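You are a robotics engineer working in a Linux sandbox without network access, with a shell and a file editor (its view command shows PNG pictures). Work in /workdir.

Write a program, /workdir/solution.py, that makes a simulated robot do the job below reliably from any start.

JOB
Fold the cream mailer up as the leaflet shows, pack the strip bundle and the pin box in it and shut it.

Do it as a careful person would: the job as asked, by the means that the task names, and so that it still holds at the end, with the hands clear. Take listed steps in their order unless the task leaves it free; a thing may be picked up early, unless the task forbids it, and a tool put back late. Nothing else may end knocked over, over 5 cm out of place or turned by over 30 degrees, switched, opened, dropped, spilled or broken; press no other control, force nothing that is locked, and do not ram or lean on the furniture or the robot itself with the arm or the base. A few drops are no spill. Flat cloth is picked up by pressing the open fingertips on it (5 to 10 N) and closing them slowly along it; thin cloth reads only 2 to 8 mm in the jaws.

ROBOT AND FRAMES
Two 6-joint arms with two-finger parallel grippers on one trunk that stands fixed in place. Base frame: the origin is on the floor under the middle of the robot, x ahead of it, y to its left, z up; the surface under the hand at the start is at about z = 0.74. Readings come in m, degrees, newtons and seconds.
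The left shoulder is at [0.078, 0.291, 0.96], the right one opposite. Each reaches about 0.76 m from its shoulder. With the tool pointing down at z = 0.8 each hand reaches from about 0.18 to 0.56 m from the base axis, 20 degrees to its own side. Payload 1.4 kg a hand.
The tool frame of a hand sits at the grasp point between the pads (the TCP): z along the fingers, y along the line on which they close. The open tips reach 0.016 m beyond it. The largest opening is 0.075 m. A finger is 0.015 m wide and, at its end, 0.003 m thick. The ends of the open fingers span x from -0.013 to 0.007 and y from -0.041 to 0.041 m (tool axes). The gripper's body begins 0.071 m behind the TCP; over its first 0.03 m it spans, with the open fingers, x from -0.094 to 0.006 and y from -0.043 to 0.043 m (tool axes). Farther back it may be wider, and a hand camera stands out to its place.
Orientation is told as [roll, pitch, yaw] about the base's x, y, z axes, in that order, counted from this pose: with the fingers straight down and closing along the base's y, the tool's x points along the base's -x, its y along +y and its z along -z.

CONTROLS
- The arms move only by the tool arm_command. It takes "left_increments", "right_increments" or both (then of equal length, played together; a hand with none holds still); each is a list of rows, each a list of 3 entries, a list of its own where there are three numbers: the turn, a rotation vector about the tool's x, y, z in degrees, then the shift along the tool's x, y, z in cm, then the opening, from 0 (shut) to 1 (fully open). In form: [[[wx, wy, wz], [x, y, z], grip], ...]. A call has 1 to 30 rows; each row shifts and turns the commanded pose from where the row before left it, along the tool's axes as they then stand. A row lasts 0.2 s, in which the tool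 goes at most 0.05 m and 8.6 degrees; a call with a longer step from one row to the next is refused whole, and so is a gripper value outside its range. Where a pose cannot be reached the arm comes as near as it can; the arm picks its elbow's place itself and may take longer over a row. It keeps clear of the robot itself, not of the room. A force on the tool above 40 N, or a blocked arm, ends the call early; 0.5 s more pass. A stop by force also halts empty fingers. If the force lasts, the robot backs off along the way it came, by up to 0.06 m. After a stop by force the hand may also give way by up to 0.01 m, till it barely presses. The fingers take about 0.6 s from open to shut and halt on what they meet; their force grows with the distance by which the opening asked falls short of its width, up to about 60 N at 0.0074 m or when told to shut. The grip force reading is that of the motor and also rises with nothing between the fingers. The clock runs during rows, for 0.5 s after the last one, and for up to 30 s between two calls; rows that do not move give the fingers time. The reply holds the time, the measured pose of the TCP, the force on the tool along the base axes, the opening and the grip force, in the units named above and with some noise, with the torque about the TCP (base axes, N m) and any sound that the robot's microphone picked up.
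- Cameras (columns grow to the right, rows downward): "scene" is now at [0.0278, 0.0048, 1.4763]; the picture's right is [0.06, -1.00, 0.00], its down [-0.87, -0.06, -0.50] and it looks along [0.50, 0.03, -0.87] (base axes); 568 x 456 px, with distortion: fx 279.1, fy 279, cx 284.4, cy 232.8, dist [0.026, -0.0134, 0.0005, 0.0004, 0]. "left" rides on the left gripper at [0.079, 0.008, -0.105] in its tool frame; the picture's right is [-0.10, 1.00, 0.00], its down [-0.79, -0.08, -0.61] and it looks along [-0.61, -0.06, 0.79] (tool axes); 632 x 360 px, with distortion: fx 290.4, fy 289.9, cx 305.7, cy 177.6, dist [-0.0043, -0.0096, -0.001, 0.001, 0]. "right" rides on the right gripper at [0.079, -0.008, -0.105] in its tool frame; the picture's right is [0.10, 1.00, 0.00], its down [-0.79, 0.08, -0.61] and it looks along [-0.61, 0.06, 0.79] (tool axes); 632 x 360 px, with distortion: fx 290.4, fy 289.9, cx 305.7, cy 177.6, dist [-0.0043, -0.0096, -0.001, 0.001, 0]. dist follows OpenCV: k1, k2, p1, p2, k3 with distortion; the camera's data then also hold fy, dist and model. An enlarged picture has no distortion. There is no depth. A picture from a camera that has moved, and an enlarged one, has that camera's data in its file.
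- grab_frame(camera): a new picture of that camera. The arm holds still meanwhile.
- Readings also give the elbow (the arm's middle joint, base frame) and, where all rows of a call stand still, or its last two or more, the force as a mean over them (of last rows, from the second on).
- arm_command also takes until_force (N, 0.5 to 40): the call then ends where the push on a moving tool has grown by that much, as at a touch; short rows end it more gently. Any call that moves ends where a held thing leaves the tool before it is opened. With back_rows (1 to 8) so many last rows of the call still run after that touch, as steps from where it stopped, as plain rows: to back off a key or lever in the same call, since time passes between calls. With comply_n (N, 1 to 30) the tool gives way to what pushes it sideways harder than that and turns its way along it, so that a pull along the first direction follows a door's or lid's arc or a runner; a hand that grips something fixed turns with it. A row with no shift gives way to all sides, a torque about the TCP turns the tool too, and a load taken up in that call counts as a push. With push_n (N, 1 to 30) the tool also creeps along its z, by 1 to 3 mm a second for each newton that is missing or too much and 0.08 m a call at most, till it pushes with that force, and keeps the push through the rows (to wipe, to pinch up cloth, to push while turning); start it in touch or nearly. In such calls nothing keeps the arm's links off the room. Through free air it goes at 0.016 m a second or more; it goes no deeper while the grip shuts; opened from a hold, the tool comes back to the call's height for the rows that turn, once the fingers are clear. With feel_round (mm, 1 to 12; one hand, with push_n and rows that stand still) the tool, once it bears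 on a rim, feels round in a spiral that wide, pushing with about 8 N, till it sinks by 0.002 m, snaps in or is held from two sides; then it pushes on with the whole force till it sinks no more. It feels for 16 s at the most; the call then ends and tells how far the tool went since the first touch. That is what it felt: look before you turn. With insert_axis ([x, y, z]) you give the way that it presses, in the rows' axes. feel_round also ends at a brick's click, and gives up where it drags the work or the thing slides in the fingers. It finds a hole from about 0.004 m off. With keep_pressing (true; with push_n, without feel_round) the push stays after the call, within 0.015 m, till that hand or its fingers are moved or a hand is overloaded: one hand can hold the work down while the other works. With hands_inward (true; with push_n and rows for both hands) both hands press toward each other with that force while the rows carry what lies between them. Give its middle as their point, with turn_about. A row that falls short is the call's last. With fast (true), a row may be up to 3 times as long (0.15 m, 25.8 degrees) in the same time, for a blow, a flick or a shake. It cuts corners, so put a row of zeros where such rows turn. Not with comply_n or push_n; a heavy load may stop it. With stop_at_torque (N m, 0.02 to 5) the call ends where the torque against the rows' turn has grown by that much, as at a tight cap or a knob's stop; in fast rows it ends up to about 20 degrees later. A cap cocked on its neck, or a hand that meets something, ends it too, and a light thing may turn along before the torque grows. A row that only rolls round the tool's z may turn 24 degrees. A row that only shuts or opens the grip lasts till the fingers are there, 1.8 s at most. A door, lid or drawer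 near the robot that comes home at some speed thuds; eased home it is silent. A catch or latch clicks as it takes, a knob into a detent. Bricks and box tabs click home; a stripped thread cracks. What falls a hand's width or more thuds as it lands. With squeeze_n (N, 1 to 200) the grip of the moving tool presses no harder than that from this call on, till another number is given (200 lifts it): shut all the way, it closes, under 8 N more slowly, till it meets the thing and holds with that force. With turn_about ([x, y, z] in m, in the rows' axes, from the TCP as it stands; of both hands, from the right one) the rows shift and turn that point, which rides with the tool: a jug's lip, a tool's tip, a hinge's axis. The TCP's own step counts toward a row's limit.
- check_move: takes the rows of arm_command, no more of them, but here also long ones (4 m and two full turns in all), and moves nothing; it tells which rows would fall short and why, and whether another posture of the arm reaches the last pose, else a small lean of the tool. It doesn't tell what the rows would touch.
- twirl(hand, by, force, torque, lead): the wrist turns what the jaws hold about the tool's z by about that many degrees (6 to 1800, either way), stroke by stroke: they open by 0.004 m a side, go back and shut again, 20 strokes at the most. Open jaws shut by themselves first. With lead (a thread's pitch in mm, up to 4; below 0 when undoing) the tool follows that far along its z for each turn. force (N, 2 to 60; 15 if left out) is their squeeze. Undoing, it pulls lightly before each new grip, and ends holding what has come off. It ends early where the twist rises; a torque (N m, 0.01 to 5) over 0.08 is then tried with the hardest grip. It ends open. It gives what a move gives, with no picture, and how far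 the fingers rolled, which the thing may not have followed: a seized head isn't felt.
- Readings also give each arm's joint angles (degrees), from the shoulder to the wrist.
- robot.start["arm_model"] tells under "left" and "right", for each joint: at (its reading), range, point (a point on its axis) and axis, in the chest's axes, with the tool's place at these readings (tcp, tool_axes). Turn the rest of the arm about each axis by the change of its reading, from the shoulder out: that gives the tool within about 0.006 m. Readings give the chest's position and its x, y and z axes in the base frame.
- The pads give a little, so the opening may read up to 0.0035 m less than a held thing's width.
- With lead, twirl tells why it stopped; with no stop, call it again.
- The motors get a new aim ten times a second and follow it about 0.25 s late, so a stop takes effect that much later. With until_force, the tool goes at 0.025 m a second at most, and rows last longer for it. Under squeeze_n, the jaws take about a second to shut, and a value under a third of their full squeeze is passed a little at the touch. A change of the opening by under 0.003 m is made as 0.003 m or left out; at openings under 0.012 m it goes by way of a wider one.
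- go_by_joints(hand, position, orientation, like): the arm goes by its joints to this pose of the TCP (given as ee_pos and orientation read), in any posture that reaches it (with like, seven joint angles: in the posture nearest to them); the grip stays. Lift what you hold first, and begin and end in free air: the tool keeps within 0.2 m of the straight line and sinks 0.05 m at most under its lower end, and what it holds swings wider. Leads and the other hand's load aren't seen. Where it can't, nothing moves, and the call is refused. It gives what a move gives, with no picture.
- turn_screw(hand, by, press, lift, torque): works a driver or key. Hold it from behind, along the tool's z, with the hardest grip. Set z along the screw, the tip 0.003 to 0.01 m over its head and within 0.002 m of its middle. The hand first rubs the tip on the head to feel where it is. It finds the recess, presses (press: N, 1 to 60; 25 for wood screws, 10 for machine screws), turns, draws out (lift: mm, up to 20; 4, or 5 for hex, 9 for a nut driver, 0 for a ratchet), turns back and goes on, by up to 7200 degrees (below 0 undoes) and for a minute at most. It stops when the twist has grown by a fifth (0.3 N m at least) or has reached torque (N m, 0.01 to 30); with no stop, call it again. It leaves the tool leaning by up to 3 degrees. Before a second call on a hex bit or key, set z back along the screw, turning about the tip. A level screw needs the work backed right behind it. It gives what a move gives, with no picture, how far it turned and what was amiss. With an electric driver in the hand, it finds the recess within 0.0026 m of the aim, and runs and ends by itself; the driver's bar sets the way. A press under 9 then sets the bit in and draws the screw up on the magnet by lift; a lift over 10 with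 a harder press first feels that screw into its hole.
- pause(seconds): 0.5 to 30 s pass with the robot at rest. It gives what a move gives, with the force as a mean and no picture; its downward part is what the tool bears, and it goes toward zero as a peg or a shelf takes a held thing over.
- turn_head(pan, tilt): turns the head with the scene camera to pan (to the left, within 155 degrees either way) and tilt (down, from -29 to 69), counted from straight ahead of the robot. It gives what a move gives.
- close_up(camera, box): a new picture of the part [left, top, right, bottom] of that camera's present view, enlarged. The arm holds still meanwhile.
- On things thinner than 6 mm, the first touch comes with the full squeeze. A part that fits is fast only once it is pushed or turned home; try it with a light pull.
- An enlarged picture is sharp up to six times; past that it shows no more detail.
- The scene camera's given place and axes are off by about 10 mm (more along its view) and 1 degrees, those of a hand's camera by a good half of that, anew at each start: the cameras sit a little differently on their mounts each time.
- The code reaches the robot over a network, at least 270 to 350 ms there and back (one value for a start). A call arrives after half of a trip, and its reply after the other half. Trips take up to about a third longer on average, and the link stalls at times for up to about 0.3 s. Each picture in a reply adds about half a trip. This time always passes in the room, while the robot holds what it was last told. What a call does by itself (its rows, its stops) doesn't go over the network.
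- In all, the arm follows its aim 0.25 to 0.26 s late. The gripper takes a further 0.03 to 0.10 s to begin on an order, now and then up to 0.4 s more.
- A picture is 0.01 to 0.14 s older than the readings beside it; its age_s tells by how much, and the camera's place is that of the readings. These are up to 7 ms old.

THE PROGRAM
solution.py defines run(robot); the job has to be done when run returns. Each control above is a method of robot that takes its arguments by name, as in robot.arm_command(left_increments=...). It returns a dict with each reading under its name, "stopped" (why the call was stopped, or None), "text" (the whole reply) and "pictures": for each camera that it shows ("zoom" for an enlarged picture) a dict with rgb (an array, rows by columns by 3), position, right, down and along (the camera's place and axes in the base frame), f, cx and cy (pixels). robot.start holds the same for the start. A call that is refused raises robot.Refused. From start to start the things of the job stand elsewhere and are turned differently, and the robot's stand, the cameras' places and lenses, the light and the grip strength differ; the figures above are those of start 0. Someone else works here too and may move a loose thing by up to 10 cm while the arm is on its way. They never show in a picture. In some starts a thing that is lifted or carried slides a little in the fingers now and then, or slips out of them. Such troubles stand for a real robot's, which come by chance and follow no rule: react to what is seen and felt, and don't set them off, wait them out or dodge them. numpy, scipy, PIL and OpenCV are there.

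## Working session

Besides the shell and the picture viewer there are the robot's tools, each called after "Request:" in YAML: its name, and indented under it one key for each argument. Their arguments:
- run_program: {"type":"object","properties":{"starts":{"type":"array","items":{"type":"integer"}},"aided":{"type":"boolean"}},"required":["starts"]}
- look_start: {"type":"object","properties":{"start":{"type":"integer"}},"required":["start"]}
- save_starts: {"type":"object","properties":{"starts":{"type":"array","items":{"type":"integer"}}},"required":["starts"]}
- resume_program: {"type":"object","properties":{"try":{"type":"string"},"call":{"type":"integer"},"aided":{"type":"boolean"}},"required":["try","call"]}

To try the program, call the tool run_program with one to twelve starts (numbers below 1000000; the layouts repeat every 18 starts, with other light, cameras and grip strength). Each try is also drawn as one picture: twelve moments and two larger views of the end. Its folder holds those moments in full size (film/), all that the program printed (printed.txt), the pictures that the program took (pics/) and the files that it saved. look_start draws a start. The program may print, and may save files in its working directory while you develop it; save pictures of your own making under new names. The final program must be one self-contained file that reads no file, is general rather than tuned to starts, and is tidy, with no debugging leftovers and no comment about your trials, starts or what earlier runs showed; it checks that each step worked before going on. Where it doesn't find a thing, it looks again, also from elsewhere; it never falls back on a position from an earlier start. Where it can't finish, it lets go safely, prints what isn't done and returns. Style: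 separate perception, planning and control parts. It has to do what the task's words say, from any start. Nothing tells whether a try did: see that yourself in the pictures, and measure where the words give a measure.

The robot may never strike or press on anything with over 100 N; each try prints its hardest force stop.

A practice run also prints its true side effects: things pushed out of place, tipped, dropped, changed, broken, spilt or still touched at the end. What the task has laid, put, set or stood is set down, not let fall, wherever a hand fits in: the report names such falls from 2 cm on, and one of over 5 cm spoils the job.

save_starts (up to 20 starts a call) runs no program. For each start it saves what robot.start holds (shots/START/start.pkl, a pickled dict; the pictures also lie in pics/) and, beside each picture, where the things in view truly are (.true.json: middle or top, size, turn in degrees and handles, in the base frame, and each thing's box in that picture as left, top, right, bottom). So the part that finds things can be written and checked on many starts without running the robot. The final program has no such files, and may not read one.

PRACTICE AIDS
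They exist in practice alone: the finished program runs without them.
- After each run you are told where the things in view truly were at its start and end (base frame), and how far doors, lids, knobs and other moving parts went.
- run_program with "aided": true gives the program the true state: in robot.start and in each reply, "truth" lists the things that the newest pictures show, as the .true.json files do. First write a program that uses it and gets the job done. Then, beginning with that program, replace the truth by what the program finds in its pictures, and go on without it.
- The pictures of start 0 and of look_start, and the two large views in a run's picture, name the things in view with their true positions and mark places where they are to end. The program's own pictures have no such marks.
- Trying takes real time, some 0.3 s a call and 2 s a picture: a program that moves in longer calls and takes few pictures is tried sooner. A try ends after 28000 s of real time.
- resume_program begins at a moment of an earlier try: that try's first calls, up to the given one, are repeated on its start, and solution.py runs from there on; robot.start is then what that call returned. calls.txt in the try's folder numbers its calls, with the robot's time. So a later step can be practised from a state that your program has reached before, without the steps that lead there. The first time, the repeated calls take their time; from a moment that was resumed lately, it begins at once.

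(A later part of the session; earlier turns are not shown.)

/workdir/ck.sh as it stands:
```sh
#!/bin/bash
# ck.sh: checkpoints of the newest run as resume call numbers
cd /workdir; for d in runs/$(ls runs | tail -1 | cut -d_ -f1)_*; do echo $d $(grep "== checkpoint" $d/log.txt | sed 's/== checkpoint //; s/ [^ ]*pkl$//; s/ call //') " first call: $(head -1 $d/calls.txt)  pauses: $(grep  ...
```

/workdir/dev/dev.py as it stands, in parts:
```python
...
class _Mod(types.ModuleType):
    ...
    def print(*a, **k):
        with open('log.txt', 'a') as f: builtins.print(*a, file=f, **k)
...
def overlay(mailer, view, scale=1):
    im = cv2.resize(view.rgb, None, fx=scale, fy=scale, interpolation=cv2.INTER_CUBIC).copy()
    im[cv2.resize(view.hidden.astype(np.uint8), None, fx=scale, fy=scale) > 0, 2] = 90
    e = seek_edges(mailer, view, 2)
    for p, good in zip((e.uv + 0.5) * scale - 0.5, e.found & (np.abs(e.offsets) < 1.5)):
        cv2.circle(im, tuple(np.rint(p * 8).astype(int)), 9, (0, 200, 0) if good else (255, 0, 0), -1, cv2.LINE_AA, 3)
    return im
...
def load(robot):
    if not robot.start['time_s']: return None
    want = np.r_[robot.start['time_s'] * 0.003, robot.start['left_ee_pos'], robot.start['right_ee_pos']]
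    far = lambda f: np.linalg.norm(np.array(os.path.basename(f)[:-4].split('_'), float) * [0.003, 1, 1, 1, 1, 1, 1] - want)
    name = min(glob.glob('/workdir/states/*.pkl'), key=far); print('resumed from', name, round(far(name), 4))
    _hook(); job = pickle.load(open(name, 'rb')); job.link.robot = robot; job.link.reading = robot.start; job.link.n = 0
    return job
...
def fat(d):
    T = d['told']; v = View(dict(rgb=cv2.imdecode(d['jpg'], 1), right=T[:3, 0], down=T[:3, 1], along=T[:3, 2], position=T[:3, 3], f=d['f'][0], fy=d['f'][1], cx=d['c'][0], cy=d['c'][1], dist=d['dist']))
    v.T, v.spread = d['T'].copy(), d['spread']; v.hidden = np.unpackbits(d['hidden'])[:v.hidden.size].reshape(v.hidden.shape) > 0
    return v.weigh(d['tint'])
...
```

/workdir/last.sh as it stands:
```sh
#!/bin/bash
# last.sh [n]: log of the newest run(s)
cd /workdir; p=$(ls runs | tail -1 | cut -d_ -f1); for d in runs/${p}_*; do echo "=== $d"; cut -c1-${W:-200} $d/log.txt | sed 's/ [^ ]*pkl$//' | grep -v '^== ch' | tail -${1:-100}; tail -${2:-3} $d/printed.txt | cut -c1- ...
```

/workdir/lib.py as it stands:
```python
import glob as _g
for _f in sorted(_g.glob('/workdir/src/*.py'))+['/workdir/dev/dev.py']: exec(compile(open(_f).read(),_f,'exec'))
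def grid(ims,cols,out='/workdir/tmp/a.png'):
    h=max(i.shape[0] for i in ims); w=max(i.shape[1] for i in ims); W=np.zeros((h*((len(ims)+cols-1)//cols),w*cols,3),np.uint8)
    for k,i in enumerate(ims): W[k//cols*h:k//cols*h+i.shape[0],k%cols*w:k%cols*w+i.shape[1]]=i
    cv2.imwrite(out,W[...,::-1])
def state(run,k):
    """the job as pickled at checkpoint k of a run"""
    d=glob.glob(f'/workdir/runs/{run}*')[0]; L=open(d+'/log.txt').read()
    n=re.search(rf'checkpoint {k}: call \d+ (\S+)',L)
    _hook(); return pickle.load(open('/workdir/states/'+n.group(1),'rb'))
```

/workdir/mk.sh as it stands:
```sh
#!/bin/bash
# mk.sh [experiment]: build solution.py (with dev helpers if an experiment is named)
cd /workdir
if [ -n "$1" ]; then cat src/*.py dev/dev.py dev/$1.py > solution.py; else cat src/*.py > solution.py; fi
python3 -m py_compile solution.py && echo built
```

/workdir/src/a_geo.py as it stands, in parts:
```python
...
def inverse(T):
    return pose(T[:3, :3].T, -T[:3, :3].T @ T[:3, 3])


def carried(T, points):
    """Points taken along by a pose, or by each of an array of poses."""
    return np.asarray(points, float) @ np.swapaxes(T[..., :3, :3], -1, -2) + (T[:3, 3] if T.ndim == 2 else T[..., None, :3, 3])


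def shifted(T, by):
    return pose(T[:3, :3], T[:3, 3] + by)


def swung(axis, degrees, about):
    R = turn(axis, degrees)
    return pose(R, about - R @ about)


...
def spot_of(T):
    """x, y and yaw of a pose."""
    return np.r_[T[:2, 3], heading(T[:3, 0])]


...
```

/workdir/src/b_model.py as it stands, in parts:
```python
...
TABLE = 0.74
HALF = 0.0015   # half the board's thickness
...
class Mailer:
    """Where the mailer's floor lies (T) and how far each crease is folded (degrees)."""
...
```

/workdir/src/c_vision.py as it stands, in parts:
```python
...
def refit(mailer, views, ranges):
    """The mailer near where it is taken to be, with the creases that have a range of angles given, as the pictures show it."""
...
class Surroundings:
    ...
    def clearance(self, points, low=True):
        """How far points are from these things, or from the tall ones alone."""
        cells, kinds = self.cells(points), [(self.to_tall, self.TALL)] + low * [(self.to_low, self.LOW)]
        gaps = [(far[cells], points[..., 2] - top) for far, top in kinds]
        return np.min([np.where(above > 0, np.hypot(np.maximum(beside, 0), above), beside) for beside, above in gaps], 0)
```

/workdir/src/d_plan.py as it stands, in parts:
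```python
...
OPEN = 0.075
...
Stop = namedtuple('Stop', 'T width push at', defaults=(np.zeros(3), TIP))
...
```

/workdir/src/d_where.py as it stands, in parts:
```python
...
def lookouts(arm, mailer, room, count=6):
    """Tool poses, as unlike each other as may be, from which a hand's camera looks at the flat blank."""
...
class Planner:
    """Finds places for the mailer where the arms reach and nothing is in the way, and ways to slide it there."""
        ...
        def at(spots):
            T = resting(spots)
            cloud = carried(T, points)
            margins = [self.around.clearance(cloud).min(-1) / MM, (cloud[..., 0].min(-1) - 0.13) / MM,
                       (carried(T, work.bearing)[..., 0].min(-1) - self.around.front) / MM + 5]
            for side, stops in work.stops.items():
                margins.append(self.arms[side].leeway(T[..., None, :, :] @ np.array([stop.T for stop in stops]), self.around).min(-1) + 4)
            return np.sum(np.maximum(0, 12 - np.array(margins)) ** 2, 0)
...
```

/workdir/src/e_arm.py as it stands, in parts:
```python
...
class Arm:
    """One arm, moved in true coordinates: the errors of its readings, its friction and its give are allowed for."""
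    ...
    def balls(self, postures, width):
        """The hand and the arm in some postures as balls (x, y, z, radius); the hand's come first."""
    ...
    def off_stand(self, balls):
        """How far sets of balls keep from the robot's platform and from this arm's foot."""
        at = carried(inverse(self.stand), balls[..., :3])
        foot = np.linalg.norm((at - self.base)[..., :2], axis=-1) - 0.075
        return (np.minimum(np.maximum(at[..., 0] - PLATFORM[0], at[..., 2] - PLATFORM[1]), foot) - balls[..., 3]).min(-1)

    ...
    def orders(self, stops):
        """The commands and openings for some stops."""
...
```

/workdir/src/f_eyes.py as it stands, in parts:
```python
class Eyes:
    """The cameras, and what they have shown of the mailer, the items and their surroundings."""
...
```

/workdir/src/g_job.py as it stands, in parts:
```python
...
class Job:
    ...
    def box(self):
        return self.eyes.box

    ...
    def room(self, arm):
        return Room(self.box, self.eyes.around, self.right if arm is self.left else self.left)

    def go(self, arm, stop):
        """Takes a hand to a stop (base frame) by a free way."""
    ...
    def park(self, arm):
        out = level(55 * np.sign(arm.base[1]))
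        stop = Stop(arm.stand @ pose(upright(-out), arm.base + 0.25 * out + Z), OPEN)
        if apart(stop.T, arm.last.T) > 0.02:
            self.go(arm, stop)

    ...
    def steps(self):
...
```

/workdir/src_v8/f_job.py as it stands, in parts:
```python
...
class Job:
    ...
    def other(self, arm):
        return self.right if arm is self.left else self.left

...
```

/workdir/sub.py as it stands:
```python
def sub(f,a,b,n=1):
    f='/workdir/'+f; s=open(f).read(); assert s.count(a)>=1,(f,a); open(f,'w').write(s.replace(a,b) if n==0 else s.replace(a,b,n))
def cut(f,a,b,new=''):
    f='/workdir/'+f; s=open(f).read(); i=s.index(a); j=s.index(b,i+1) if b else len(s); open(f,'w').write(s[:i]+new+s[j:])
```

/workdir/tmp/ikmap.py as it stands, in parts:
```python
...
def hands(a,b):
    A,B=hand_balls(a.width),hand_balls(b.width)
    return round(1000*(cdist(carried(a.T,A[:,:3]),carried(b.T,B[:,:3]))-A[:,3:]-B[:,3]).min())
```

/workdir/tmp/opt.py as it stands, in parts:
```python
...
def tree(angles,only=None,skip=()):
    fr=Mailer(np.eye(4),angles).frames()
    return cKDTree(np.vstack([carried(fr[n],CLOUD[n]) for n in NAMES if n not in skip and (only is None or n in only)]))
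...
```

```bash
cd /workdir && W=230 ./last.sh 100; ./ck.sh
```

```text
=== runs/065_start2
resumed from /workdir/states/356.2_0.3315_0.3204_0.7785_0.3786_0.1085_0.8109.pkl 0.0003
--- 7 roll the right wall  t=356
  2 r stand_ba miss [-1.7 -0.2 -5.1] [-0.2  0.5  0.1] F [ 5.4  3.2 -3.4] w 0.0 g 45.9 front=90 back=86 ear_b+=92 wing+=2 ear_b-=-8 | [0.396, 0.267, 0.741] -80.0 t0
  5  look r 261/368 172/299 moved 2 err [ 0.8 -0.5  0.5]  | 
  6 l roll_sid miss [ 1.2 -2.3  2.5] [ 0.2  0.  -0.4] F [-4.4 -5.7  6.5] w 0.002 g 59.1 front=90 back=85 ear_f+=95 ear_b-=-8 outer-=3 top-=4 | [0.397, 0.269, 0.757] -80.0 t7
  7 r roll_sid miss [ 0.2 -0.1 -1.2] [-0.3 -0.4 -0.2] F [-2.  -2.6  3. ] w 0.004 g 0.0 front=90 back=85 ear_f+=95 ear_b-=-8 outer-=3 top-=4 | [0.397, 0.269, 0.757] -80.0 t7
     place [0.385, 0.24, -80.0] 0 strain 0
 11 r roll_sid miss [-2.   4.2  0.8] [ 0.7 -0.1  0.2] F [ -7.  -11.2   3.5] w 0.02 g 14.0 front=88 back=84 ear_f+=90 ear_b+=90 outer+=90 top+=86 inner+=78 wing+=2 ear_b-=-8 outer-=1 top-=1 | [0.404, 0.256, 0.742] -78.0 t0
 12 r roll_sid miss [-1.7  3.  -0.4] [0.4 0.2 0.6] F [ 2.3  6.2 11.7] w 0.0085 g 58.6 front=88 back=84 ear_f+=90 ear_b+=90 outer+=90 top+=73 inner+=108 wing+=2 ear_b-=-8 top-=1 | [0.404, 0.256, 0.742] -78.0 t0
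 13 r roll_sid miss [-2.1  3.  -0.4] [0.5 0.3 0.6] F [ 0.7  1.9 10.2] w 0.0092 g 7.7 front=88 back=84 ear_f+=90 ear_b+=90 outer+=90 top+=77 inner+=103 wing+=1 ear_b-=-8 top-=1 | [0.404, 0.256, 0.742] -78.0 t0
 14 r roll_sid miss [-0.4  2.5  2.1] [ 0.6 -0.   0.5] F [-4.7 -5.2  1.2] w 0.0085 g 58.9 front=88 back=84 ear_f+=90 ear_b+=90 outer+=90 top+=77 inner+=103 wing+=1 ear_b-=-8 top-=1 | [0.404, 0.256, 0.742] -78.0 t0
--- 8 fold the left ears in  t=394
     place [0.415, 0.2, -95.0] 0 strain 0
TROUBLE no free way for the left arm ['steps:1888', 'fold_ears:1634', 'steady:1612', 'carry:1508', 'park:1434', 'go:1426', 'route:726']
     front=86 back=84 ear_f+=90 ear_b+=90 outer+=90 top+=77 inner+=103 wing+=1 top-=1 | [0.404, 0.256, 0.742] -79.0 t0 [0.03, 0.0085]
runs/065_start2 7:15  first call: 1 3.1 s arm_command  pauses: 71 79 87 92 106 114 126 130 143 151 155 170 
```

```bash
cd /workdir && cat tmp/mkar.py; cat > tmp/dry.py <<'EOF'
"""dry run of the whole job on the 18 layouts with a perfect robot; argv: layouts, noise seeds"""
from lib import *
import lib,sys,time,copy
G=lib.__dict__
hands0,lay=pickle.load(open('tmp/ar.pkl','rb'))
Planner.place=lib._place; Job.play=lib._play
class FakeLink:
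    def __init__(s): s.arms=[]; s.n=0; s.t=0; s.reading={}; s.gap=(9,None)
    def call(s,name,**k): s.n+=1; s.t+=k.get('seconds',1)
    def drive(s,orders,**o):
        s.n+=1
        for arm,(q,w) in orders.items():
            arm.width=float(np.clip(w[-1],0,OPEN)); s.reading[arm.side+'_width']=arm.width
            B=arm.balls(q,arm.width); g=min((s.around.clearance(B[...,:3],low=not(s.picking))-B[...,3]).min(),arm.off_stand(B[:,:-4]).min())
            if g<s.gap[0]: s.gap=(g,[f.name for f in traceback.extract_stack()[2:-2]])
        s.t+=.2*len(w)+1
Arm.angles=lambda s: s.wanted
def dry(k,seed,verbose=False):
    rng=np.random.default_rng(seed); S,T,its=lay[k]
    job=Job.__new__(Job); job.link=L=FakeLink(); L.around=S; L.picking=False; job.hands=copy.deepcopy(hands0); job.left,job.right=job.hands[-1],job.hands[1]
    for a in job.hands.values(): a.link=L; L.arms.append(a); a.load=np.zeros((0,4)); a.width=OPEN; a.adrift=False
    job.eyes=E=Eyes(L); E.box=Mailer(T); E.around=S; E.items=dict(its); job.grips={}; job.planner=None
    for n,v in dict(done=set(),packed=set(),pans=[12,0,25]).items(): setattr(job,n,v)
    def look(arm=None,ranges=None):
        L.t+=2; E.box.T=swung(Z,rng.normal()*.7*(seed>0),E.box.T[:3,3])@shifted(E.box.T,rng.normal(size=3)*[.003,.003,0]*(seed>0))
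        a=E.box.angles
        if ranges and 'ear_b+' in ranges and a['ear_b+']>50: a['back']=68+rng.normal()*2*(seed>0)
        for n in ranges or {}:
            if n[:3] in('ear','win') and a[n]>50: a[n]=93
        return 0.
    E.look=look; E.find=lambda name,arm=None: E.items[name]
    def gripped(arm,what): job.grips[arm]=what
    job.gripped=gripped
    for a in job.hands.values(): job.park(a)
    job.planner=Planner(job.hands,S); L.gap=(9,None); out=''
    for i,(text,step,*args) in enumerate(job.steps()):
        if i==0: continue
        L.picking='pack' in text
        try:
            if 'calibrate' in text:
                for P in lookouts(args[0],job.box,job.room(args[0])): job.go(args[0],Stop(P,OPEN))
                job.park(args[0])
            else: step(*args)
        except Trouble as e:
            return job,f'FAIL {i} {e} '+' '.join(f'{f.name}:{f.lineno}' for f in traceback.extract_tb(e.__traceback__)[1:])+f' {spot_of(job.box.T)}'
    return job,f'ok calls {L.n} t {L.t:.0f}'
if __name__=='__main__':
    ks=eval(sys.argv[1]); seeds=eval(sys.argv[2])
    for k in ks:
        for seed in seeds:
            t0=time.time(); job,r=dry(k,seed); g=job.link.gap
            print(k,seed,r,'| gap %.0f'%(g[0]*1000),'/'.join(g[1][-3:]),'%.0fs'%(time.time()-t0),flush=True)
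EOF
python3 tmp/dry.py '[2,12]' '[0]'
```

```text
from lib import *
import json
class Rb: pass
out=[]
for k in range(18):
    r=Rb(); r.start=pickle.load(open(f'/workdir/shots/{k}/start.pkl','rb')); j=Job(r); v=View(r.start['pictures']['scene'])
    t={x['name']:x for x in json.load(open(f'/workdir/shots/{k}/pics/000_scene.true.json'))['things']}
    for a in j.link.arms: b=a.balls(a.angles(),OPEN)[0]; b[:,3]+=.012; v.hide_balls(b)
    v.weigh(v.table_tint()); m0=Mailer(resting(np.r_[t['cream mailer']['centre'][:2],t['cream mailer']['yaw']]))
    m=find_mailer(Mailer(standing_at(.42,.15,0,TABLE+HALF)),v,.25,180); v.spread=spread(1,10)
    m=fit_mailer(m,[v],spread((1e-3,1e-3,5),(30,30,1e-3)),{},(6,4,3,2,2)); v.T=m0.T@inverse(m.T)@v.T
    its={n:standing_at(*t[n]['centre'][:2],t[n]['yaw'],.756) for n in ITEMS}
    S=Surroundings(v,m0,list(its.values()))
    P=lattice(S.xs,S.ys,[0])[:,:,0]; c=(its['pin box'][:3,3]+its['strip bundle'][:3,3])/2; R=turn(Z,t['strip bundle']['yaw']-3.5)
    q=(P-c)@R; S.to_low=S.distances((abs(q[...,0])<.088)&(abs(q[...,1])<.103))
    tall=(S.to_tall<0)&(abs(P[...,1]-.05)<.2); x0=P[...,0][tall].min(); y0=P[...,1][tall&(P[...,0]<x0+.05)].min()
    S.to_tall=S.distances(((S.to_tall<0)|(P[...,0]>x0+.01)&(P[...,1]>y0)&(P[...,1]<y0+.36)|(P[...,0]>x0-.12)&(P[...,1]>y0+.42)))
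    print(k,round(x0,3),round(y0,3),round(S.front,3)); out.append((S,m0.T,its))
j.link.robot=None; j.link.reading=None
dump((j.hands,out),'tmp/ar.pkl')
2 0 FAIL 6 no free way for the left arm fold_ears:240 steady:215 take_front:87 take:80 approach:45 go:32 route:96 [ 0.39  0.23 -4.48] | gap -119 fold_back/play 2s
12 0 FAIL 8 no free way for the left arm fold_ears:240 steady:218 carry:114 park:40 go:32 route:96 [  0.39   0.24 -80.  ] | gap -116 fold_back/play 3s
```

```bash
cd /workdir && python3 - <<'EOF'
from sub import *
sub('tmp/dry.py',"g=min((s.around.clearance(B[...,:3],low=not(s.picking))-B[...,3]).min(),arm.off_stand(B[:,:-4]).min())","C=s.around.clearance(B[...,:3],low=not(s.picking))-B[...,3]; g=min(C.min(),arm.off_stand(B[:,:-4]).min())")
sub('tmp/dry.py',"[2:-2]])","[2:-2]]+[str(B[np.unravel_index(C.argmin(),C.shape)].round(2))+str(C.argmin()%C.shape[1]) if g==C.min() else 'stand'])")
EOF
cat > tmp/rt.py <<'EOF'
import sys; sys.path.insert(0,'tmp')
from dry import *
def why(job,arm):
    r=job.room(arm); B=arm.balls(arm.wanted,max(arm.width,OPEN)); c,rad=B[0,:,:3],B[0,:,3]
    g={'box':r.tree.query(c)[0]-HALF-rad,'around':r.around.clearance(c)-rad,'table':c[:,2]-TABLE-rad,'other':(cdist(c,r.other[:,:3])-r.other[:,3]).min(1)-.005-rad}
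    print({k:(round(v.min()*1000),int(v.argmin())) for k,v in g.items()},arm.off_stand(B[:,:-4]),len(c),arm.wanted.round(),carried(inverse(job.box.T),arm.last.T[:3,3])*1000)
for k in (2,12):
    job,r=dry(k,0); print(r,job.link.gap); why(job,job.left)
EOF
python3 tmp/rt.py
```

```text
FAIL 6 no free way for the left arm fold_ears:240 steady:215 take_front:87 take:80 approach:45 go:32 route:96 [ 0.39  0.23 -4.48] (np.float64(-0.11944470312078127), ['fold_back', 'play', 'stand'])
{'box': (35, 10), 'around': (209, 33), 'table': (182, 2), 'other': (526, 63)} [-0.11] 64 [ -0. -25. 133.  49.  88.  -4.] [-123.14   56.5   197.75]
FAIL 8 no free way for the left arm fold_ears:240 steady:218 carry:114 park:40 go:32 route:96 [  0.39   0.24 -80.  ] (np.float64(-0.11598343767999211), ['fold_back', 'play', 'stand'])
{'box': (41, 3), 'around': (186, 52), 'table': (82, 3), 'other': (36, 33)} [-0.04] 64 [ -9.   5. 133.  42.  66. -89.] [-82.95 -56.5   97.5 ]
```

```bash
cd /workdir && python3 - <<'EOF'
from sub import *
sub('src/e_arm.py',"foot = np.linalg.norm((at - self.base)[..., :2], axis=-1) - 0.075","foot = np.maximum(np.linalg.norm((at - self.base)[..., :2], axis=-1) - 0.075, at[..., 2] - 1.0)")
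EOF
python3 tmp/dry.py 'range(0,18,2)' '[0]' > tmp/o1 & python3 tmp/dry.py 'range(1,18,2)' '[0]'; wait; cat tmp/o1
```

```text
1 0 ok calls 156 t 667 | gap -20 approach/go/stand 5s
3 0 ok calls 143 t 604 | gap 1 fold_flap/play/[0.58 0.4  0.82 0.02]30 5s
5 0 ok calls 140 t 582 | gap -21 fold_flap/play/[0.55 0.47 0.88 0.04]52 5s
7 0 ok calls 153 t 650 | gap -18 lay_blank/stand 5s
9 0 ok calls 143 t 606 | gap -3 fold_flap/play/[0.58 0.4  0.82 0.02]30 5s
11 0 ok calls 141 t 587 | gap 20 shut_lid/play/stand 5s
13 0 ok calls 140 t 585 | gap -25 approach/go/stand 5s
15 0 ok calls 160 t 703 | gap -49 approach/go/[0.51 0.45 0.91 0.04]52 6s
17 0 ok calls 147 t 614 | gap -18 raise_wall/play/[0.43 0.09 0.76 0.01]25 5s
0 0 FAIL 2 the blank does not slide lay_blank:163 [   0.28    0.21 -110.2 ] | gap -24 lay_blank/stand 2s
2 0 ok calls 146 t 619 | gap -23 approach/go/stand 5s
4 0 FAIL 2 the blank does not slide lay_blank:163 [  0.27   0.27 -99.39] | gap -20 lay_blank/stand 2s
6 0 ok calls 156 t 668 | gap -14 lay_blank/stand 5s
8 0 ok calls 146 t 625 | gap -21 approach/go/stand 5s
10 0 ok calls 150 t 634 | gap -31 take/play/stand 5s
12 0 ok calls 147 t 612 | gap -15 lay_blank/[0.54 0.41 0.9  0.04]52 5s
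14 0 ok calls 147 t 617 | gap -3 approach/go/[0.58 0.42 0.85 0.02]30 5s
16 0 ok calls 140 t 586 | gap -49 approach/go/[0.51 0.47 0.9  0.04]52 5s
```

```bash
cd /workdir && ./mk.sh s1
```

```text
built
```

Request:
resume_program:
  try: "065_start2"
  call: 170
  aided: true

```text
start 2: the program ran to its end; ended at 603 s after 78 calls; force stops 0; side effects: kit box flap is still touched; kit box left side is still touched; kit box left inner is still touched; picture: runs/066_start2/film.png
truly, at the start (base frame, m): cream mailer middle [0.408, 0.201, 0.741], turned 61.0 degrees; strip bundle middle [0.37, -0.144, 0.756], turned 113.0 degrees; cream mailer inside top [0.404, 0.203, 0.743], turned 61.0 degrees; pin box middle [0.453, -0.108, 0.756], turned 106.0 degrees; cream mailer back wall middle [0.333, 0.244, 0.741], turned to -0.0 degrees (shut 90.0, open 0.0); cream mailer left back ear middle [0.278, 0.143, 0.741], turned to 0.0 degrees (shut 90.0, open 0.0); cream mailer left outer wall middle [0.347, 0.094, 0.741], turned to -0.0 degrees (shut 90.0, open 0.0); cream mailer left wall top middle [0.331, 0.066, 0.741], turned to 0.0 degrees (shut 90.0, open 0.0); cream mailer front wall middle [0.482, 0.159, 0.741], turned to 0.0 degrees (shut 90.0, open 0.0); cream mailer lid middle [0.259, 0.285, 0.741], turned to -0.0 degrees (shut 90.0, open 0.0); cream mailer left front ear middle [0.425, 0.06, 0.741], turned to -0.0 degrees (shut 90.0, open 0.0); cream mailer left lid wing middle [0.208, 0.195, 0.741], turned to 0.0 degrees (shut 90.0, open 0.0); cream mailer left inner wall middle [0.315, 0.037, 0.741], turned to 0.0 degrees (shut 90.0, open 0.0); cream mailer right back ear middle [0.39, 0.343, 0.741], turned to 0.0 degrees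 (shut 90.0, open 0.0); cream mailer right outer wall middle [0.468, 0.308, 0.741], turned to -0.0 degrees (shut 90.0, open 0.0); cream mailer right lid wing middle [0.31, 0.376, 0.741], turned to 0.0 degrees (shut 90.0, open 0.0)
truly, at the end (base frame, m): cream mailer middle [0.421, 0.206, 0.744], turned -97.0 degrees; strip bundle middle [0.448, 0.2, 0.754], turned 82.0 degrees; cream mailer inside top [0.425, 0.206, 0.746], turned -97.0 degrees; pin box middle [0.404, 0.209, 0.754], turned 83.0 degrees; cream mailer left front ear middle [0.397, 0.301, 0.773], turned to 89.9 degrees (shut 90.0, open 0.0); cream mailer left inner wall middle [0.432, 0.293, 0.774], turned to 108.5 degrees (shut 90.0, open 0.0); cream mailer left outer wall middle [0.433, 0.299, 0.771], turned to 90.3 degrees (shut 90.0, open 0.0); cream mailer left wall top middle [0.432, 0.297, 0.802], turned to 71.7 degrees (shut 90.0, open 0.0); cream mailer left back ear middle [0.467, 0.292, 0.772], turned to 89.9 degrees (shut 90.0, open 0.0); cream mailer tuck flap middle [0.49, 0.203, 0.938], turned to 0.2 degrees (shut 90.0, open 0.0); cream mailer front wall middle [0.362, 0.214, 0.773], turned to 82.7 degrees (shut 90.0, open 0.0); cream mailer right lid wing middle [0.474, 0.099, 0.861], turned to 1.3 degrees (shut 90.0, open 0.0); cream mailer left lid wing middle [0.5, 0.304, 0.855], turned to -0.0 degrees (shut 90.0, open 0.0); cream mailer back wall middle [0.481, 0.2, 0.773], turned to 83.0 degrees (shut 90.0, open 0.0); cream mailer lid middle [0.487, 0.201, 0.857], turned to 4.7 degrees (shut 90.0, open 0.0); cream mailer right wall top middle [0.41, 0.118, 0.806], turned to 76.0 degrees (shut 90.0, open 0.0)
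truly, parts that move: cream mailer back wall turns from 90 (shut) to 0 (open) degrees: -0 at the start, -0 to 85.5 on the way, 83 at the end; cream mailer left back ear turns from 90 (shut) to 0 (open) degrees: 0 at the start, -7.5 to 158.2 on the way, 89.9 at the end; cream mailer left outer wall turns from 90 (shut) to 0 (open) degrees: -0 at the start, -0 to 90.3 on the way, 90.3 at the end; cream mailer left wall top turns from 90 (shut) to 0 (open) degrees: 0 at the start, 0 to 83.5 on the way, 71.7 at the end; cream mailer front wall turns from 90 (shut) to 0 (open) degrees: 0 at the start, 0 to 89.9 on the way, 82.7 at the end; cream mailer lid turns from 90 (shut) to 0 (open) degrees: -0 at the start, -0 to 4.7 on the way, 4.7 at the end; cream mailer left front ear turns from 90 (shut) to 0 (open) degrees: -0 at the start, -0 to 168 on the way, 89.9 at the end; cream mailer left lid wing turns from 90 (shut) to 0 (open) degrees: 0 at the start, 0 to 0 on the way, -0 at the end
```

```bash
cd /workdir && W=230 ./last.sh 100; ./ck.sh
```

```text
=== runs/066_start2
resumed from /workdir/states/393.6_0.3364_0.3048_0.7801_0.3898_0.1681_0.7838.pkl 0.0003
--- 8 fold the left ears in  t=394
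     place [0.415, 0.2, -95.0] 0 strain 0
  4  look - 25/247 moved 199 err [ 35.2  92.4 -38.2]  | front=90(83)
     FIXED
  8  look l 226/335 56/88 moved 5 err [0.6 1.6 2.1] ear_b-=-8(-7) back=87(nan) | front=90(83)
 13  look l 253/348 121/169 moved 6 err [-0.  -1.3  0.9] ear_b-=93(92) back=87(nan) | front=90(83)
 16  look l 299/333 188/236 moved 4 err [ 0.3  0.3 -1.1] ear_f-=-0(0) front=83(83) | 
 21  look l 316/349 209/258 moved 3 err [ 0.6 -0.4  1.6] ear_f-=100(99) front=83(83) | 
--- 9 roll the left wall  t=458
 25  look l 315/363 251/314 moved 3 err [0.7 1.3 0.9]  | 
     FIXED
 26 r roll_sid miss [0.  2.1 3.3] [ 0.  -0.   0.1] F [2.7 6.4 1.2] w 0.0085 g 58.7 front=83 back=84 lid=3 ear_f+=90 ear_b+=90 outer+=90 top+=77 inner+=104 wing+=1 top-=1 | [0.435, 0.213, 0.754] -94.0 t7
 27 l roll_sid miss [-0.8 -2.6 -1.4] [ 0.4  0.  -0.1] F [-0.4  0.7  3.2] w 0.004 g 0.1 front=83 back=84 ear_f+=90 ear_b+=90 outer+=90 top+=77 inner+=104 wing+=1 ear_f-=99 top-=1 | [0.435, 0.212, 0.754] -94.0 t7
 31 l roll_sid miss [-2.  -2.2 -2.6] [-0.   0.  -0.3] F [-0.5  0.1  4.5] w 0.0213 g 1.0 front=83 back=84 ear_f+=90 ear_b+=90 outer+=90 top+=77 inner+=104 ear_f-=90 ear_b-=90 outer-=89 top-=84 inner-=82 | [0.441, 0.211, 0.742] -95.
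 32 l roll_sid miss [-3.8 -0.9 -4.4] [ 0.2  0.4 -0.2] F [-0.4 -0.8 12.1] w 0.0085 g 59.8 front=83 ear_f+=90 ear_b+=90 outer+=90 top+=77 inner+=104 wing+=1 ear_f-=90 ear_b-=90 outer-=90 top-=69 inner-=111 | [0.441, 0.21, 0.742] -95
 33 l roll_sid miss [-3.7 -1.2 -4.9] [ 0.2  0.4 -0.3] F [-1.  -0.4 11.3] w 0.0092 g 6.7 front=83 ear_f+=90 ear_b+=90 outer+=90 top+=77 inner+=104 wing+=1 ear_f-=90 ear_b-=90 outer-=90 top-=72 inner-=108 | [0.441, 0.21, 0.742] -95.
 34 l roll_sid miss [-2.6 -1.2 -3.6] [ 0.2  0.1 -0.3] F [-1.2 -0.7  5.2] w 0.0085 g 58.7 front=83 ear_f+=90 ear_b+=90 outer+=90 top+=77 inner+=104 wing+=1 ear_f-=90 ear_b-=90 outer-=90 top-=72 inner-=108 | [0.441, 0.21, 0.742] -95
--- 10 pack the strip bundle  t=486
 38  find strip bundle 1 [  0.36  -0.15 115.  ] (5, 3, 0, 3)
     place [0.4, 0.17, -97.0] 0 strain 0
 40  look - 311/350 moved 6 err [0.8 0.3 0.3]  | top-=80(73) inner-=99(108)
 44  find strip bundle 1 [  0.36  -0.16 113.  ] (5, -2, 0, 1)
 49  look - 341/398 moved 1 err [0.6 1.2 0.6]  | top-=80(72)
 50 r pack     miss [-2.6 -2.3 -2.9] [-0.7  0.4 -0.3] F [0.8 0.4 2.6] w 0.0372 g 14.6 front=83 back=84 lid=3 ear_f+=90 ear_b+=90 outer+=90 top+=76 inner+=103 ear_b-=90 outer-=90 top-=72 inner-=107 | [0.415, 0.182, 0.741] -96.0 t0
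 51 r pack     miss [-1.7 -1.4 -6. ] [-0.8  0.4 -0.4] F [ 2.5  3.8 -2.6] w 0.045 g 0.1 front=83 back=84 lid=3 tuck=1 ear_f+=90 ear_b+=90 outer+=90 top+=76 inner+=103 wing+=1 top-=72 | [0.415, 0.182, 0.741] -96.0 t0
--- 11 pack the pin box  t=534
 54  find pin box 1 [  0.44  -0.12 108.  ] (2, 3, 0, 3)
     place [0.4, 0.17, -97.0] 0 strain 0
 56  find pin box 1 [  0.44  -0.12 106.  ] (4, -2, 0, 1)
 61  look - 337/395 moved 0 err [0.6 1.1 0.7]  | top-=80(72)
 62 r pack     miss [0.3 1.7 6. ] [ 0.  -0.6 -0.3] F [-1.9 -3.4  6.6] w 0.044 g 11.4 front=83 back=83 ear_f+=90 ear_b+=90 outer+=90 top+=76 inner+=103 ear_f-=90 ear_b-=90 outer-=90 top-=72 inner-=107 | [0.416, 0.182, 0.741] -96.0 
 63 r pack     miss [-1.3  1.1  5.7] [ 0.1 -0.3 -0.2] F [-7.9 -7.4  0.1] w 0.0515 g 0.0 front=83 back=83 lid=2 ear_f+=90 ear_b+=90 outer+=90 top+=76 inner+=103 wing+=1 top-=72 inner-=107 | [0.418, 0.184, 0.741] -96.0 t0
--- 12 fold the tuck flap  t=570
 69  look l 244/355 152/235 moved 7 err [0.7 3.3 0.6]  | top-=80(72) inner-=99(107)
 70 l take     miss [-3.2 -1.1 -1.9] [ 0.3  0.2 -0.4] F [-4.3  1.4  1.9] w 0.0085 g 58.8 front=83 back=83 lid=2 ear_f+=90 top+=76 inner+=103 ear_f-=90 ear_b-=90 outer-=90 top-=72 inner-=108 | [0.418, 0.182, 0.742] -96.0 t0
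     place [0.411, 0.193, -98.707] 2 strain 0
 72  look - 240/362 moved 10 err [ 0.7 -3.2  0.1]  | top-=80(71) inner-=99(109)
 76  look r 299/352 62/116 moved 9 err [ 1.1  3.1 -0.4] lid=-3(2) tuck=1(0) | top-=80(71) inner-=99(109)
     FIXED
 77 r take     miss [11.7 -7.8 16.7] [ 0.7 -2.5 -1.9] F [-4.4 -6.7  2.1] w 0.0 g 45.4 front=83 back=83 lid=5 top+=76 wing+=1 ear_f-=90 ear_b-=90 outer-=90 top-=72 inner-=108 | [0.421, 0.206, 0.744] -97.0 t2
TROUBLE the right hand does not hold the tuck flap ['steps:1888', 'fold_tuck:1720', 'take_tuck:1490', 'take:1476', 'gripped:1468']
     front=83 back=83 lid=5 top+=76 wing+=1 ear_f-=90 ear_b-=90 outer-=90 top-=72 inner-=108 | [0.421, 0.206, 0.744] -97.0 t2 [0.0085, 0.0]
runs/066_start2 8:22 9:35 10:52 11:64  first call: 1 3.1 s arm_command  pauses: 126 130 143 151 155 170 180 188 192 205 222 234 
```

View /workdir/runs/066_start2/film.png

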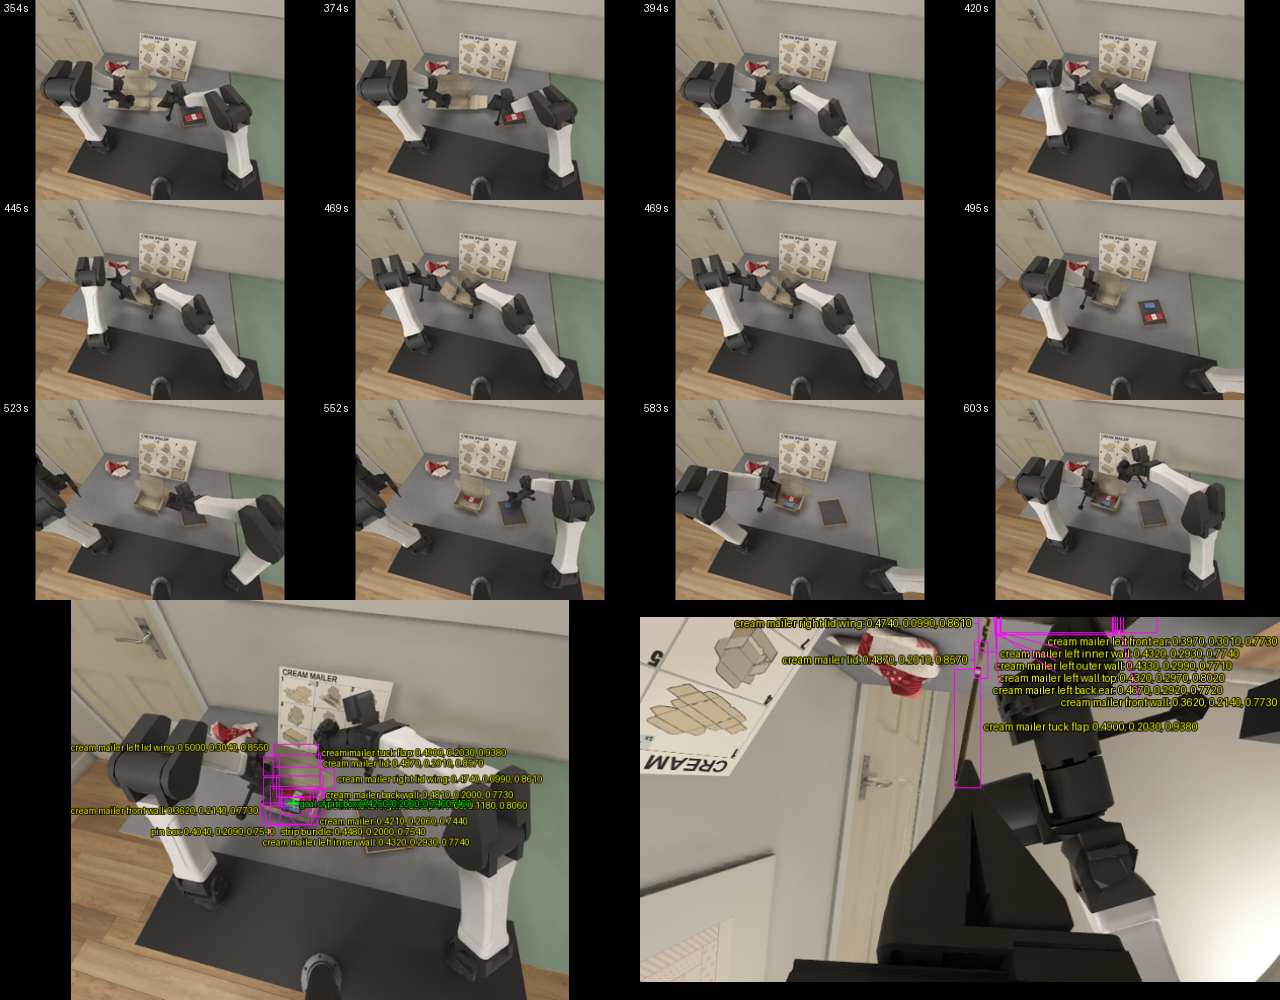

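```bash
cd /workdir && ls runs/066_start2 runs/066_start2/pics | head -80; cat > tmp/lk.py <<'EOF'
"""lk.py run n... : overlay of result and truth for saved looks"""
from lib import *
import sys
ims=[]
for n in sys.argv[2:]:
    f=glob.glob(f'/workdir/runs/{sys.argv[1]}*/look_{int(n):03d}.pkl')[0]; m,vs,free,t,who=pickle.load(open(f,'rb'))
    m=Mailer(m['T'],m['angles']); views=[fat(d) for d in vs]; r=refit(m,views,free or {}); print(n,who,spot_of(m.T),spot_of(r.T),r.support, t and spot_of(t['T']))
    for v in views: ims.append(overlay(r,v))
grid(ims,min(len(ims),3 if len(ims)!=4 else 2))
EOF
python3 tmp/lk.py 066 4 76
```

```text
runs/066_start2:
calls.txt
film
film.png
find_038.pkl
find_044.pkl
find_054.pkl
find_056.pkl
log.txt
look_004.pkl
look_008.pkl
look_013.pkl
look_016.pkl
look_021.pkl
look_025.pkl
look_040.pkl
look_049.pkl
look_061.pkl
look_069.pkl
look_072.pkl
look_076.pkl
pics
printed.txt
solution.py

runs/066_start2/pics:
213_zoom.json
213_zoom.png
216_zoom.json
216_zoom.png
217_left.json
217_left.png
222_zoom.json
222_zoom.png
223_left.json
223_left.png
225_zoom.json
225_zoom.png
226_left.json
226_left.png
231_zoom.json
231_zoom.png
232_left.json
232_left.png
235_zoom.json
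235_zoom.png
236_left.json
236_left.png
251_zoom.json
251_zoom.png
253_zoom.json
253_zoom.png
257_right.json
257_right.png
263_zoom.json
263_zoom.png
268_zoom.json
268_zoom.png
270_right.json
270_right.png
276_zoom.json
276_zoom.png
284_zoom.json
284_zoom.png
285_left.json
285_left.png
288_zoom.json
288_zoom.png
291_zoom.json
291_zoom.png
292_right.json
292_right.png
294_zoom.json
294_zoom.png
4 carry/steady [  0.41   0.2  -95.  ] [  0.42   0.2  -96.12] [(202, 345)] [  0.42   0.2  -94.98]
76 approach/take [  0.4    0.19 -98.31] [  0.41   0.19 -98.89] [(299, 352), (62, 116)] [  0.41   0.19 -99.98]
```

View /workdir/tmp/a.png

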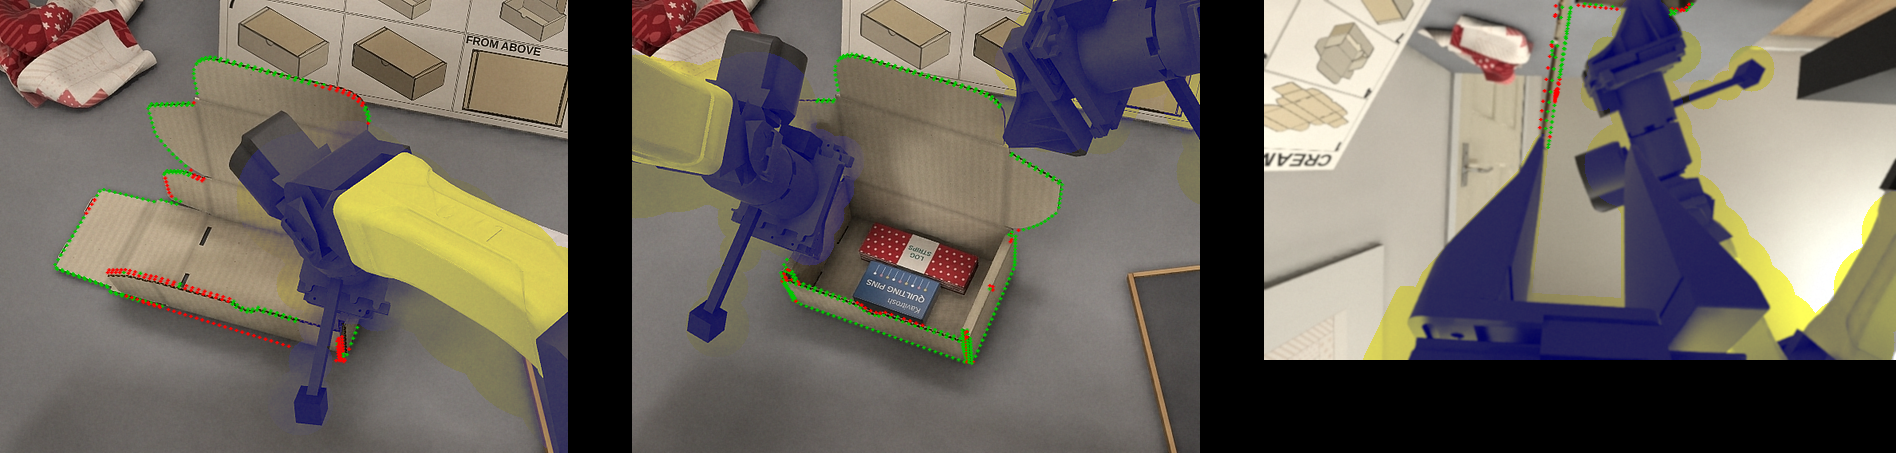

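```bash
cd /workdir && grep -l -i "heard\|click" runs/*/log.txt runs/*/printed.txt runs/*/calls.txt 2>/dev/null; for f in $(grep -l -i "heard\|click" runs/*/log.txt); do echo $f; grep -i -B4 -A4 "heard\|click" $f | cut -c1-260 | tail -24; done | tail -90
```

```text
runs/050_start12/log.txt
runs/051_start12/log.txt
runs/052_start12/log.txt
runs/053_start12/log.txt
runs/054_start12/log.txt
runs/050_start12/log.txt
resumed from /workdir/states/361.5_0.3198_0.3048_0.7824_0.3769_0.1773_0.7872.pkl 0.0004
  1 r1184      miss [-4.9  4.1 -2. ] [1.  0.8 0.4] F [ 0.4  5.3 11.1] w 0.0084 g 50.9 front=89 back=86 ear_f+=90 ear_b+=90 outer+=90 top+=70 inner+=110 wing+=1 ear_b-=-10 top-=1 inner-=1 | [0.387, 0.257, 0.743] -81.0 t1
   # 2 heard: click, click
  2 r1185      miss [-5.3  3.4 -3.9] [0.8 0.9 0.5] F [-1.2  0.1  8.3] w 0.0095 g 6.1 front=89 back=88 ear_f+=90 ear_b+=90 outer+=90 top+=80 inner+=100 wing+=1 ear_b-=-10 top-=1 inner-=1 | [0.387, 0.257, 0.743] -81.0 t1
  3 r1186      miss [-3.   4.  -1.8] [1.1 0.5 0.3] F [-2.2 -1.  -0.2] w 0.0088 g 51.1 front=89 back=88 ear_f+=90 ear_b+=90 outer+=90 top+=80 inner+=100 wing+=1 ear_b-=-10 top-=1 inner-=1 | [0.387, 0.257, 0.743] -81.0 t1
  4 r1187      miss [-1.6  1.6 -0.2] [0.5 0.3 0.4] F [-2.3 -2.2 -1.9] w 0.0199 g 0.1 front=89 back=88 ear_f+=90 ear_b+=90 outer+=90 top+=80 inner+=99 wing+=1 ear_b-=-10 top-=1 inner-=1 | [0.387, 0.257, 0.743] -81.0 t1
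TROUBLE the right arm does not reach
runs/051_start12/log.txt
resumed from /workdir/states/361.5_0.3198_0.3048_0.7824_0.3769_0.1773_0.7872.pkl 0.0004
  1 r1184      miss [-4.9  4.1 -2. ] [1.  0.8 0.4] F [ 0.4  5.3 11.1] w 0.0084 g 50.9 front=89 back=86 ear_f+=90 ear_b+=90 outer+=90 top+=70 inner+=110 wing+=1 ear_b-=-10 top-=1 inner-=1 | [0.387, 0.257, 0.743] -81.0 t1
   # 2 heard: click, click
  2 r1185      miss [-5.3  3.4 -3.9] [0.8 0.9 0.5] F [-1.2  0.1  8.3] w 0.0095 g 6.1 front=89 back=88 ear_f+=90 ear_b+=90 outer+=90 top+=80 inner+=100 wing+=1 ear_b-=-10 top-=1 inner-=1 | [0.387, 0.257, 0.743] -81.0 t1
  3 r1186      miss [-2.6  4.  -2.3] [0.9 0.4 0.3] F [-2.5 -1.5 -0.2] w 0.0088 g 51.1 front=89 back=88 ear_f+=90 ear_b+=90 outer+=90 top+=80 inner+=100 wing+=1 ear_b-=-10 top-=1 inner-=1 | [0.387, 0.257, 0.743] -81.0 t1
  4 r1187      miss [-1.2  0.3 -1.3] [0.2 0.4 0.3] F [-2.3 -2.9 -0.3] w 0.0199 g 0.0 front=89 back=88 ear_f+=90 ear_b+=90 outer+=90 top+=80 inner+=99 wing+=1 ear_b-=-10 top-=1 inner-=1 | [0.387, 0.257, 0.743] -81.0 t1
TROUBLE the right arm does not reach
runs/052_start12/log.txt
resumed from /workdir/states/361.5_0.3198_0.3048_0.7824_0.3769_0.1773_0.7872.pkl 0.0004
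  1 r1184      miss [-4.8  3.5 -2.9] [0.9 0.7 0.5] F [ 0.2  4.2 12.2] w 0.0084 g 50.9 front=89 back=86 ear_f+=90 ear_b+=90 outer+=90 top+=70 inner+=111 wing+=1 ear_b-=-10 top-=1 inner-=1 | [0.387, 0.257, 0.743] -81.0 t1
   # 2 heard: click, click
  2 r1185      miss [-5.8  3.3 -6.2] [0.8 1.  0.5] F [-2.7 -3.   7.7] w 0.0095 g 5.7 front=89 back=88 ear_f+=90 ear_b+=90 outer+=90 top+=80 inner+=100 wing+=1 ear_b-=-10 top-=1 inner-=1 | [0.387, 0.257, 0.743] -81.0 t1
  3 r1186      miss [-3.4  3.4 -4.2] [0.9 0.6 0.3] F [-3.3 -3.  -1.1] w 0.0088 g 51.1 front=89 back=88 ear_f+=90 ear_b+=90 outer+=90 top+=80 inner+=100 wing+=1 ear_b-=-10 top-=1 inner-=1 | [0.387, 0.257, 0.743] -81.0 t1
  4 r1187      miss [-0.8  1.7  0.3] [0.4 0.1 0.2] F [-2.3 -3.1 -0.6] w 0.0199 g 0.0 front=89 back=88 ear_f+=90 ear_b+=90 outer+=90 top+=80 inner+=99 wing+=1 ear_b-=-10 top-=1 inner-=1 | [0.387, 0.257, 0.743] -81.0 t1
  5 r1188      miss [ 0.1 -2.2 -3.1] [-0.5  0.2 -0.2] F [3.6 7.6 0. ] w 0.0199 g 0.1 front=89 back=88 ear_f+=90 ear_b+=90 outer+=90 top+=80 inner+=99 wing+=1 ear_b-=-10 top-=1 | [0.385, 0.255, 0.743] -81.0 t1
runs/053_start12/log.txt
resumed from /workdir/states/361.5_0.3198_0.3048_0.7824_0.3769_0.1773_0.7872.pkl 0.0004
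  1 r1232      miss [-4.8  3.5 -2.9] [0.9 0.7 0.5] F [ 0.2  4.2 12.2] w 0.0084 g 50.9 front=89 back=86 ear_f+=90 ear_b+=90 outer+=90 top+=70 inner+=111 wing+=1 ear_b-=-10 top-=1 inner-=1 | [0.387, 0.257, 0.743] -81.0 t1
   # 2 heard: click, click
  2 r1233      miss [-5.8  3.3 -6.2] [0.8 1.  0.5] F [-2.7 -3.   7.7] w 0.0095 g 5.7 front=89 back=88 ear_f+=90 ear_b+=90 outer+=90 top+=80 inner+=100 wing+=1 ear_b-=-10 top-=1 inner-=1 | [0.387, 0.257, 0.743] -81.0 t1
  3 r1234      miss [-3.7  2.8 -3.9] [0.7 0.7 0.3] F [-4.6 -4.6  0.4] w 0.0088 g 50.5 front=89 back=88 ear_f+=90 ear_b+=90 outer+=90 top+=80 inner+=100 wing+=1 ear_b-=-10 top-=1 inner-=1 | [0.387, 0.256, 0.743] -81.0 t1
  4 l1086      miss [-0.8  1.8  1.2] [ 1.   0.3 -0.1] F [ 0.3 -1.4 -2.9] w 0.0301 g 0.1 front=89 back=88 ear_f+=90 ear_b+=90 outer+=90 top+=80 inner+=100 wing+=1 ear_b-=-10 top-=1 | [0.386, 0.254, 0.743] -81.0 t1
  6            miss [-4.4 -0.2 -5.4] [0.2 1.2 0. ] F [4.  6.6 8.5] w 0.0088 g 51.0 front=89 back=88 ear_f+=90 ear_b+=90 outer+=90 top+=80 inner+=100 wing+=1 top-=1 inner-=1 | [0.42, 0.2, 0.742] -95.0 t0
runs/054_start12/log.txt
  3 l1133      miss [ 0.  -1.7  1.3] [ 0.2  0.3 -0.2] F [0.7 1.6 1.5] w 0.0 g 37.8 front=89 back=88 ear_f+=90 ear_b+=90 outer+=90 top+=80 inner+=100 wing+=1 ear_f-=97 ear_b-=90 top-=1 inner-=1 | [0.419, 0.197, 0.754] -95.0 t8
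   # 7 stopped in row 4 (left hand): the held thing left the tool; the commanded pose is now the measured one
  8 l1136      miss [-3.2 -3.7 -3.2] [-0.4  0.4 -0.6] F [-1.9  0.   5. ] w 0.0213 g 1.6 front=89 ear_f+=90 ear_b+=90 outer+=90 top+=81 inner+=100 wing+=1 ear_f-=89 ear_b-=89 outer-=89 top-=87 inner-=78 | [0.426, 0.194, 0.741] -96.0 t0
  9 l1137      miss [-4.3 -3.4 -5.2] [-0.1  0.6 -0.7] F [-2. -2. 12.] w 0.0084 g 50.8 front=89 back=87 ear_f+=90 ear_b+=90 outer+=90 top+=81 inner+=100 wing+=1 ear_f-=90 ear_b-=90 outer-=90 top-=72 inner-=108 | [0.426, 0.193, 0.742] -96.0 t0
   # 10 heard: click, click
 10 l1138      miss [-6.1 -3.3 -8.3] [-0.1  1.1 -0.7] F [ 0.2 -0.7  7.1] w 0.0095 g 4.9 front=89 back=88 ear_f+=90 ear_b+=90 outer+=90 top+=81 inner+=100 wing+=1 ear_f-=90 ear_b-=90 outer-=90 top-=80 inner-=100 | [0.426, 0.193, 0.742] -96.0 t0
 11 l1139      miss [-5.3 -3.1 -7.2] [-0.2  0.9 -0.7] F [ 1.3 -2.1  3.6] w 0.0088 g 51.0 front=89 back=88 ear_f+=90 ear_b+=90 outer+=90 top+=81 inner+=100 wing+=1 ear_f-=90 ear_b-=90 outer-=90 top-=80 inner-=100 | [0.426, 0.193, 0.742] -96.0 t0
== checkpoint rolled: call 13
```

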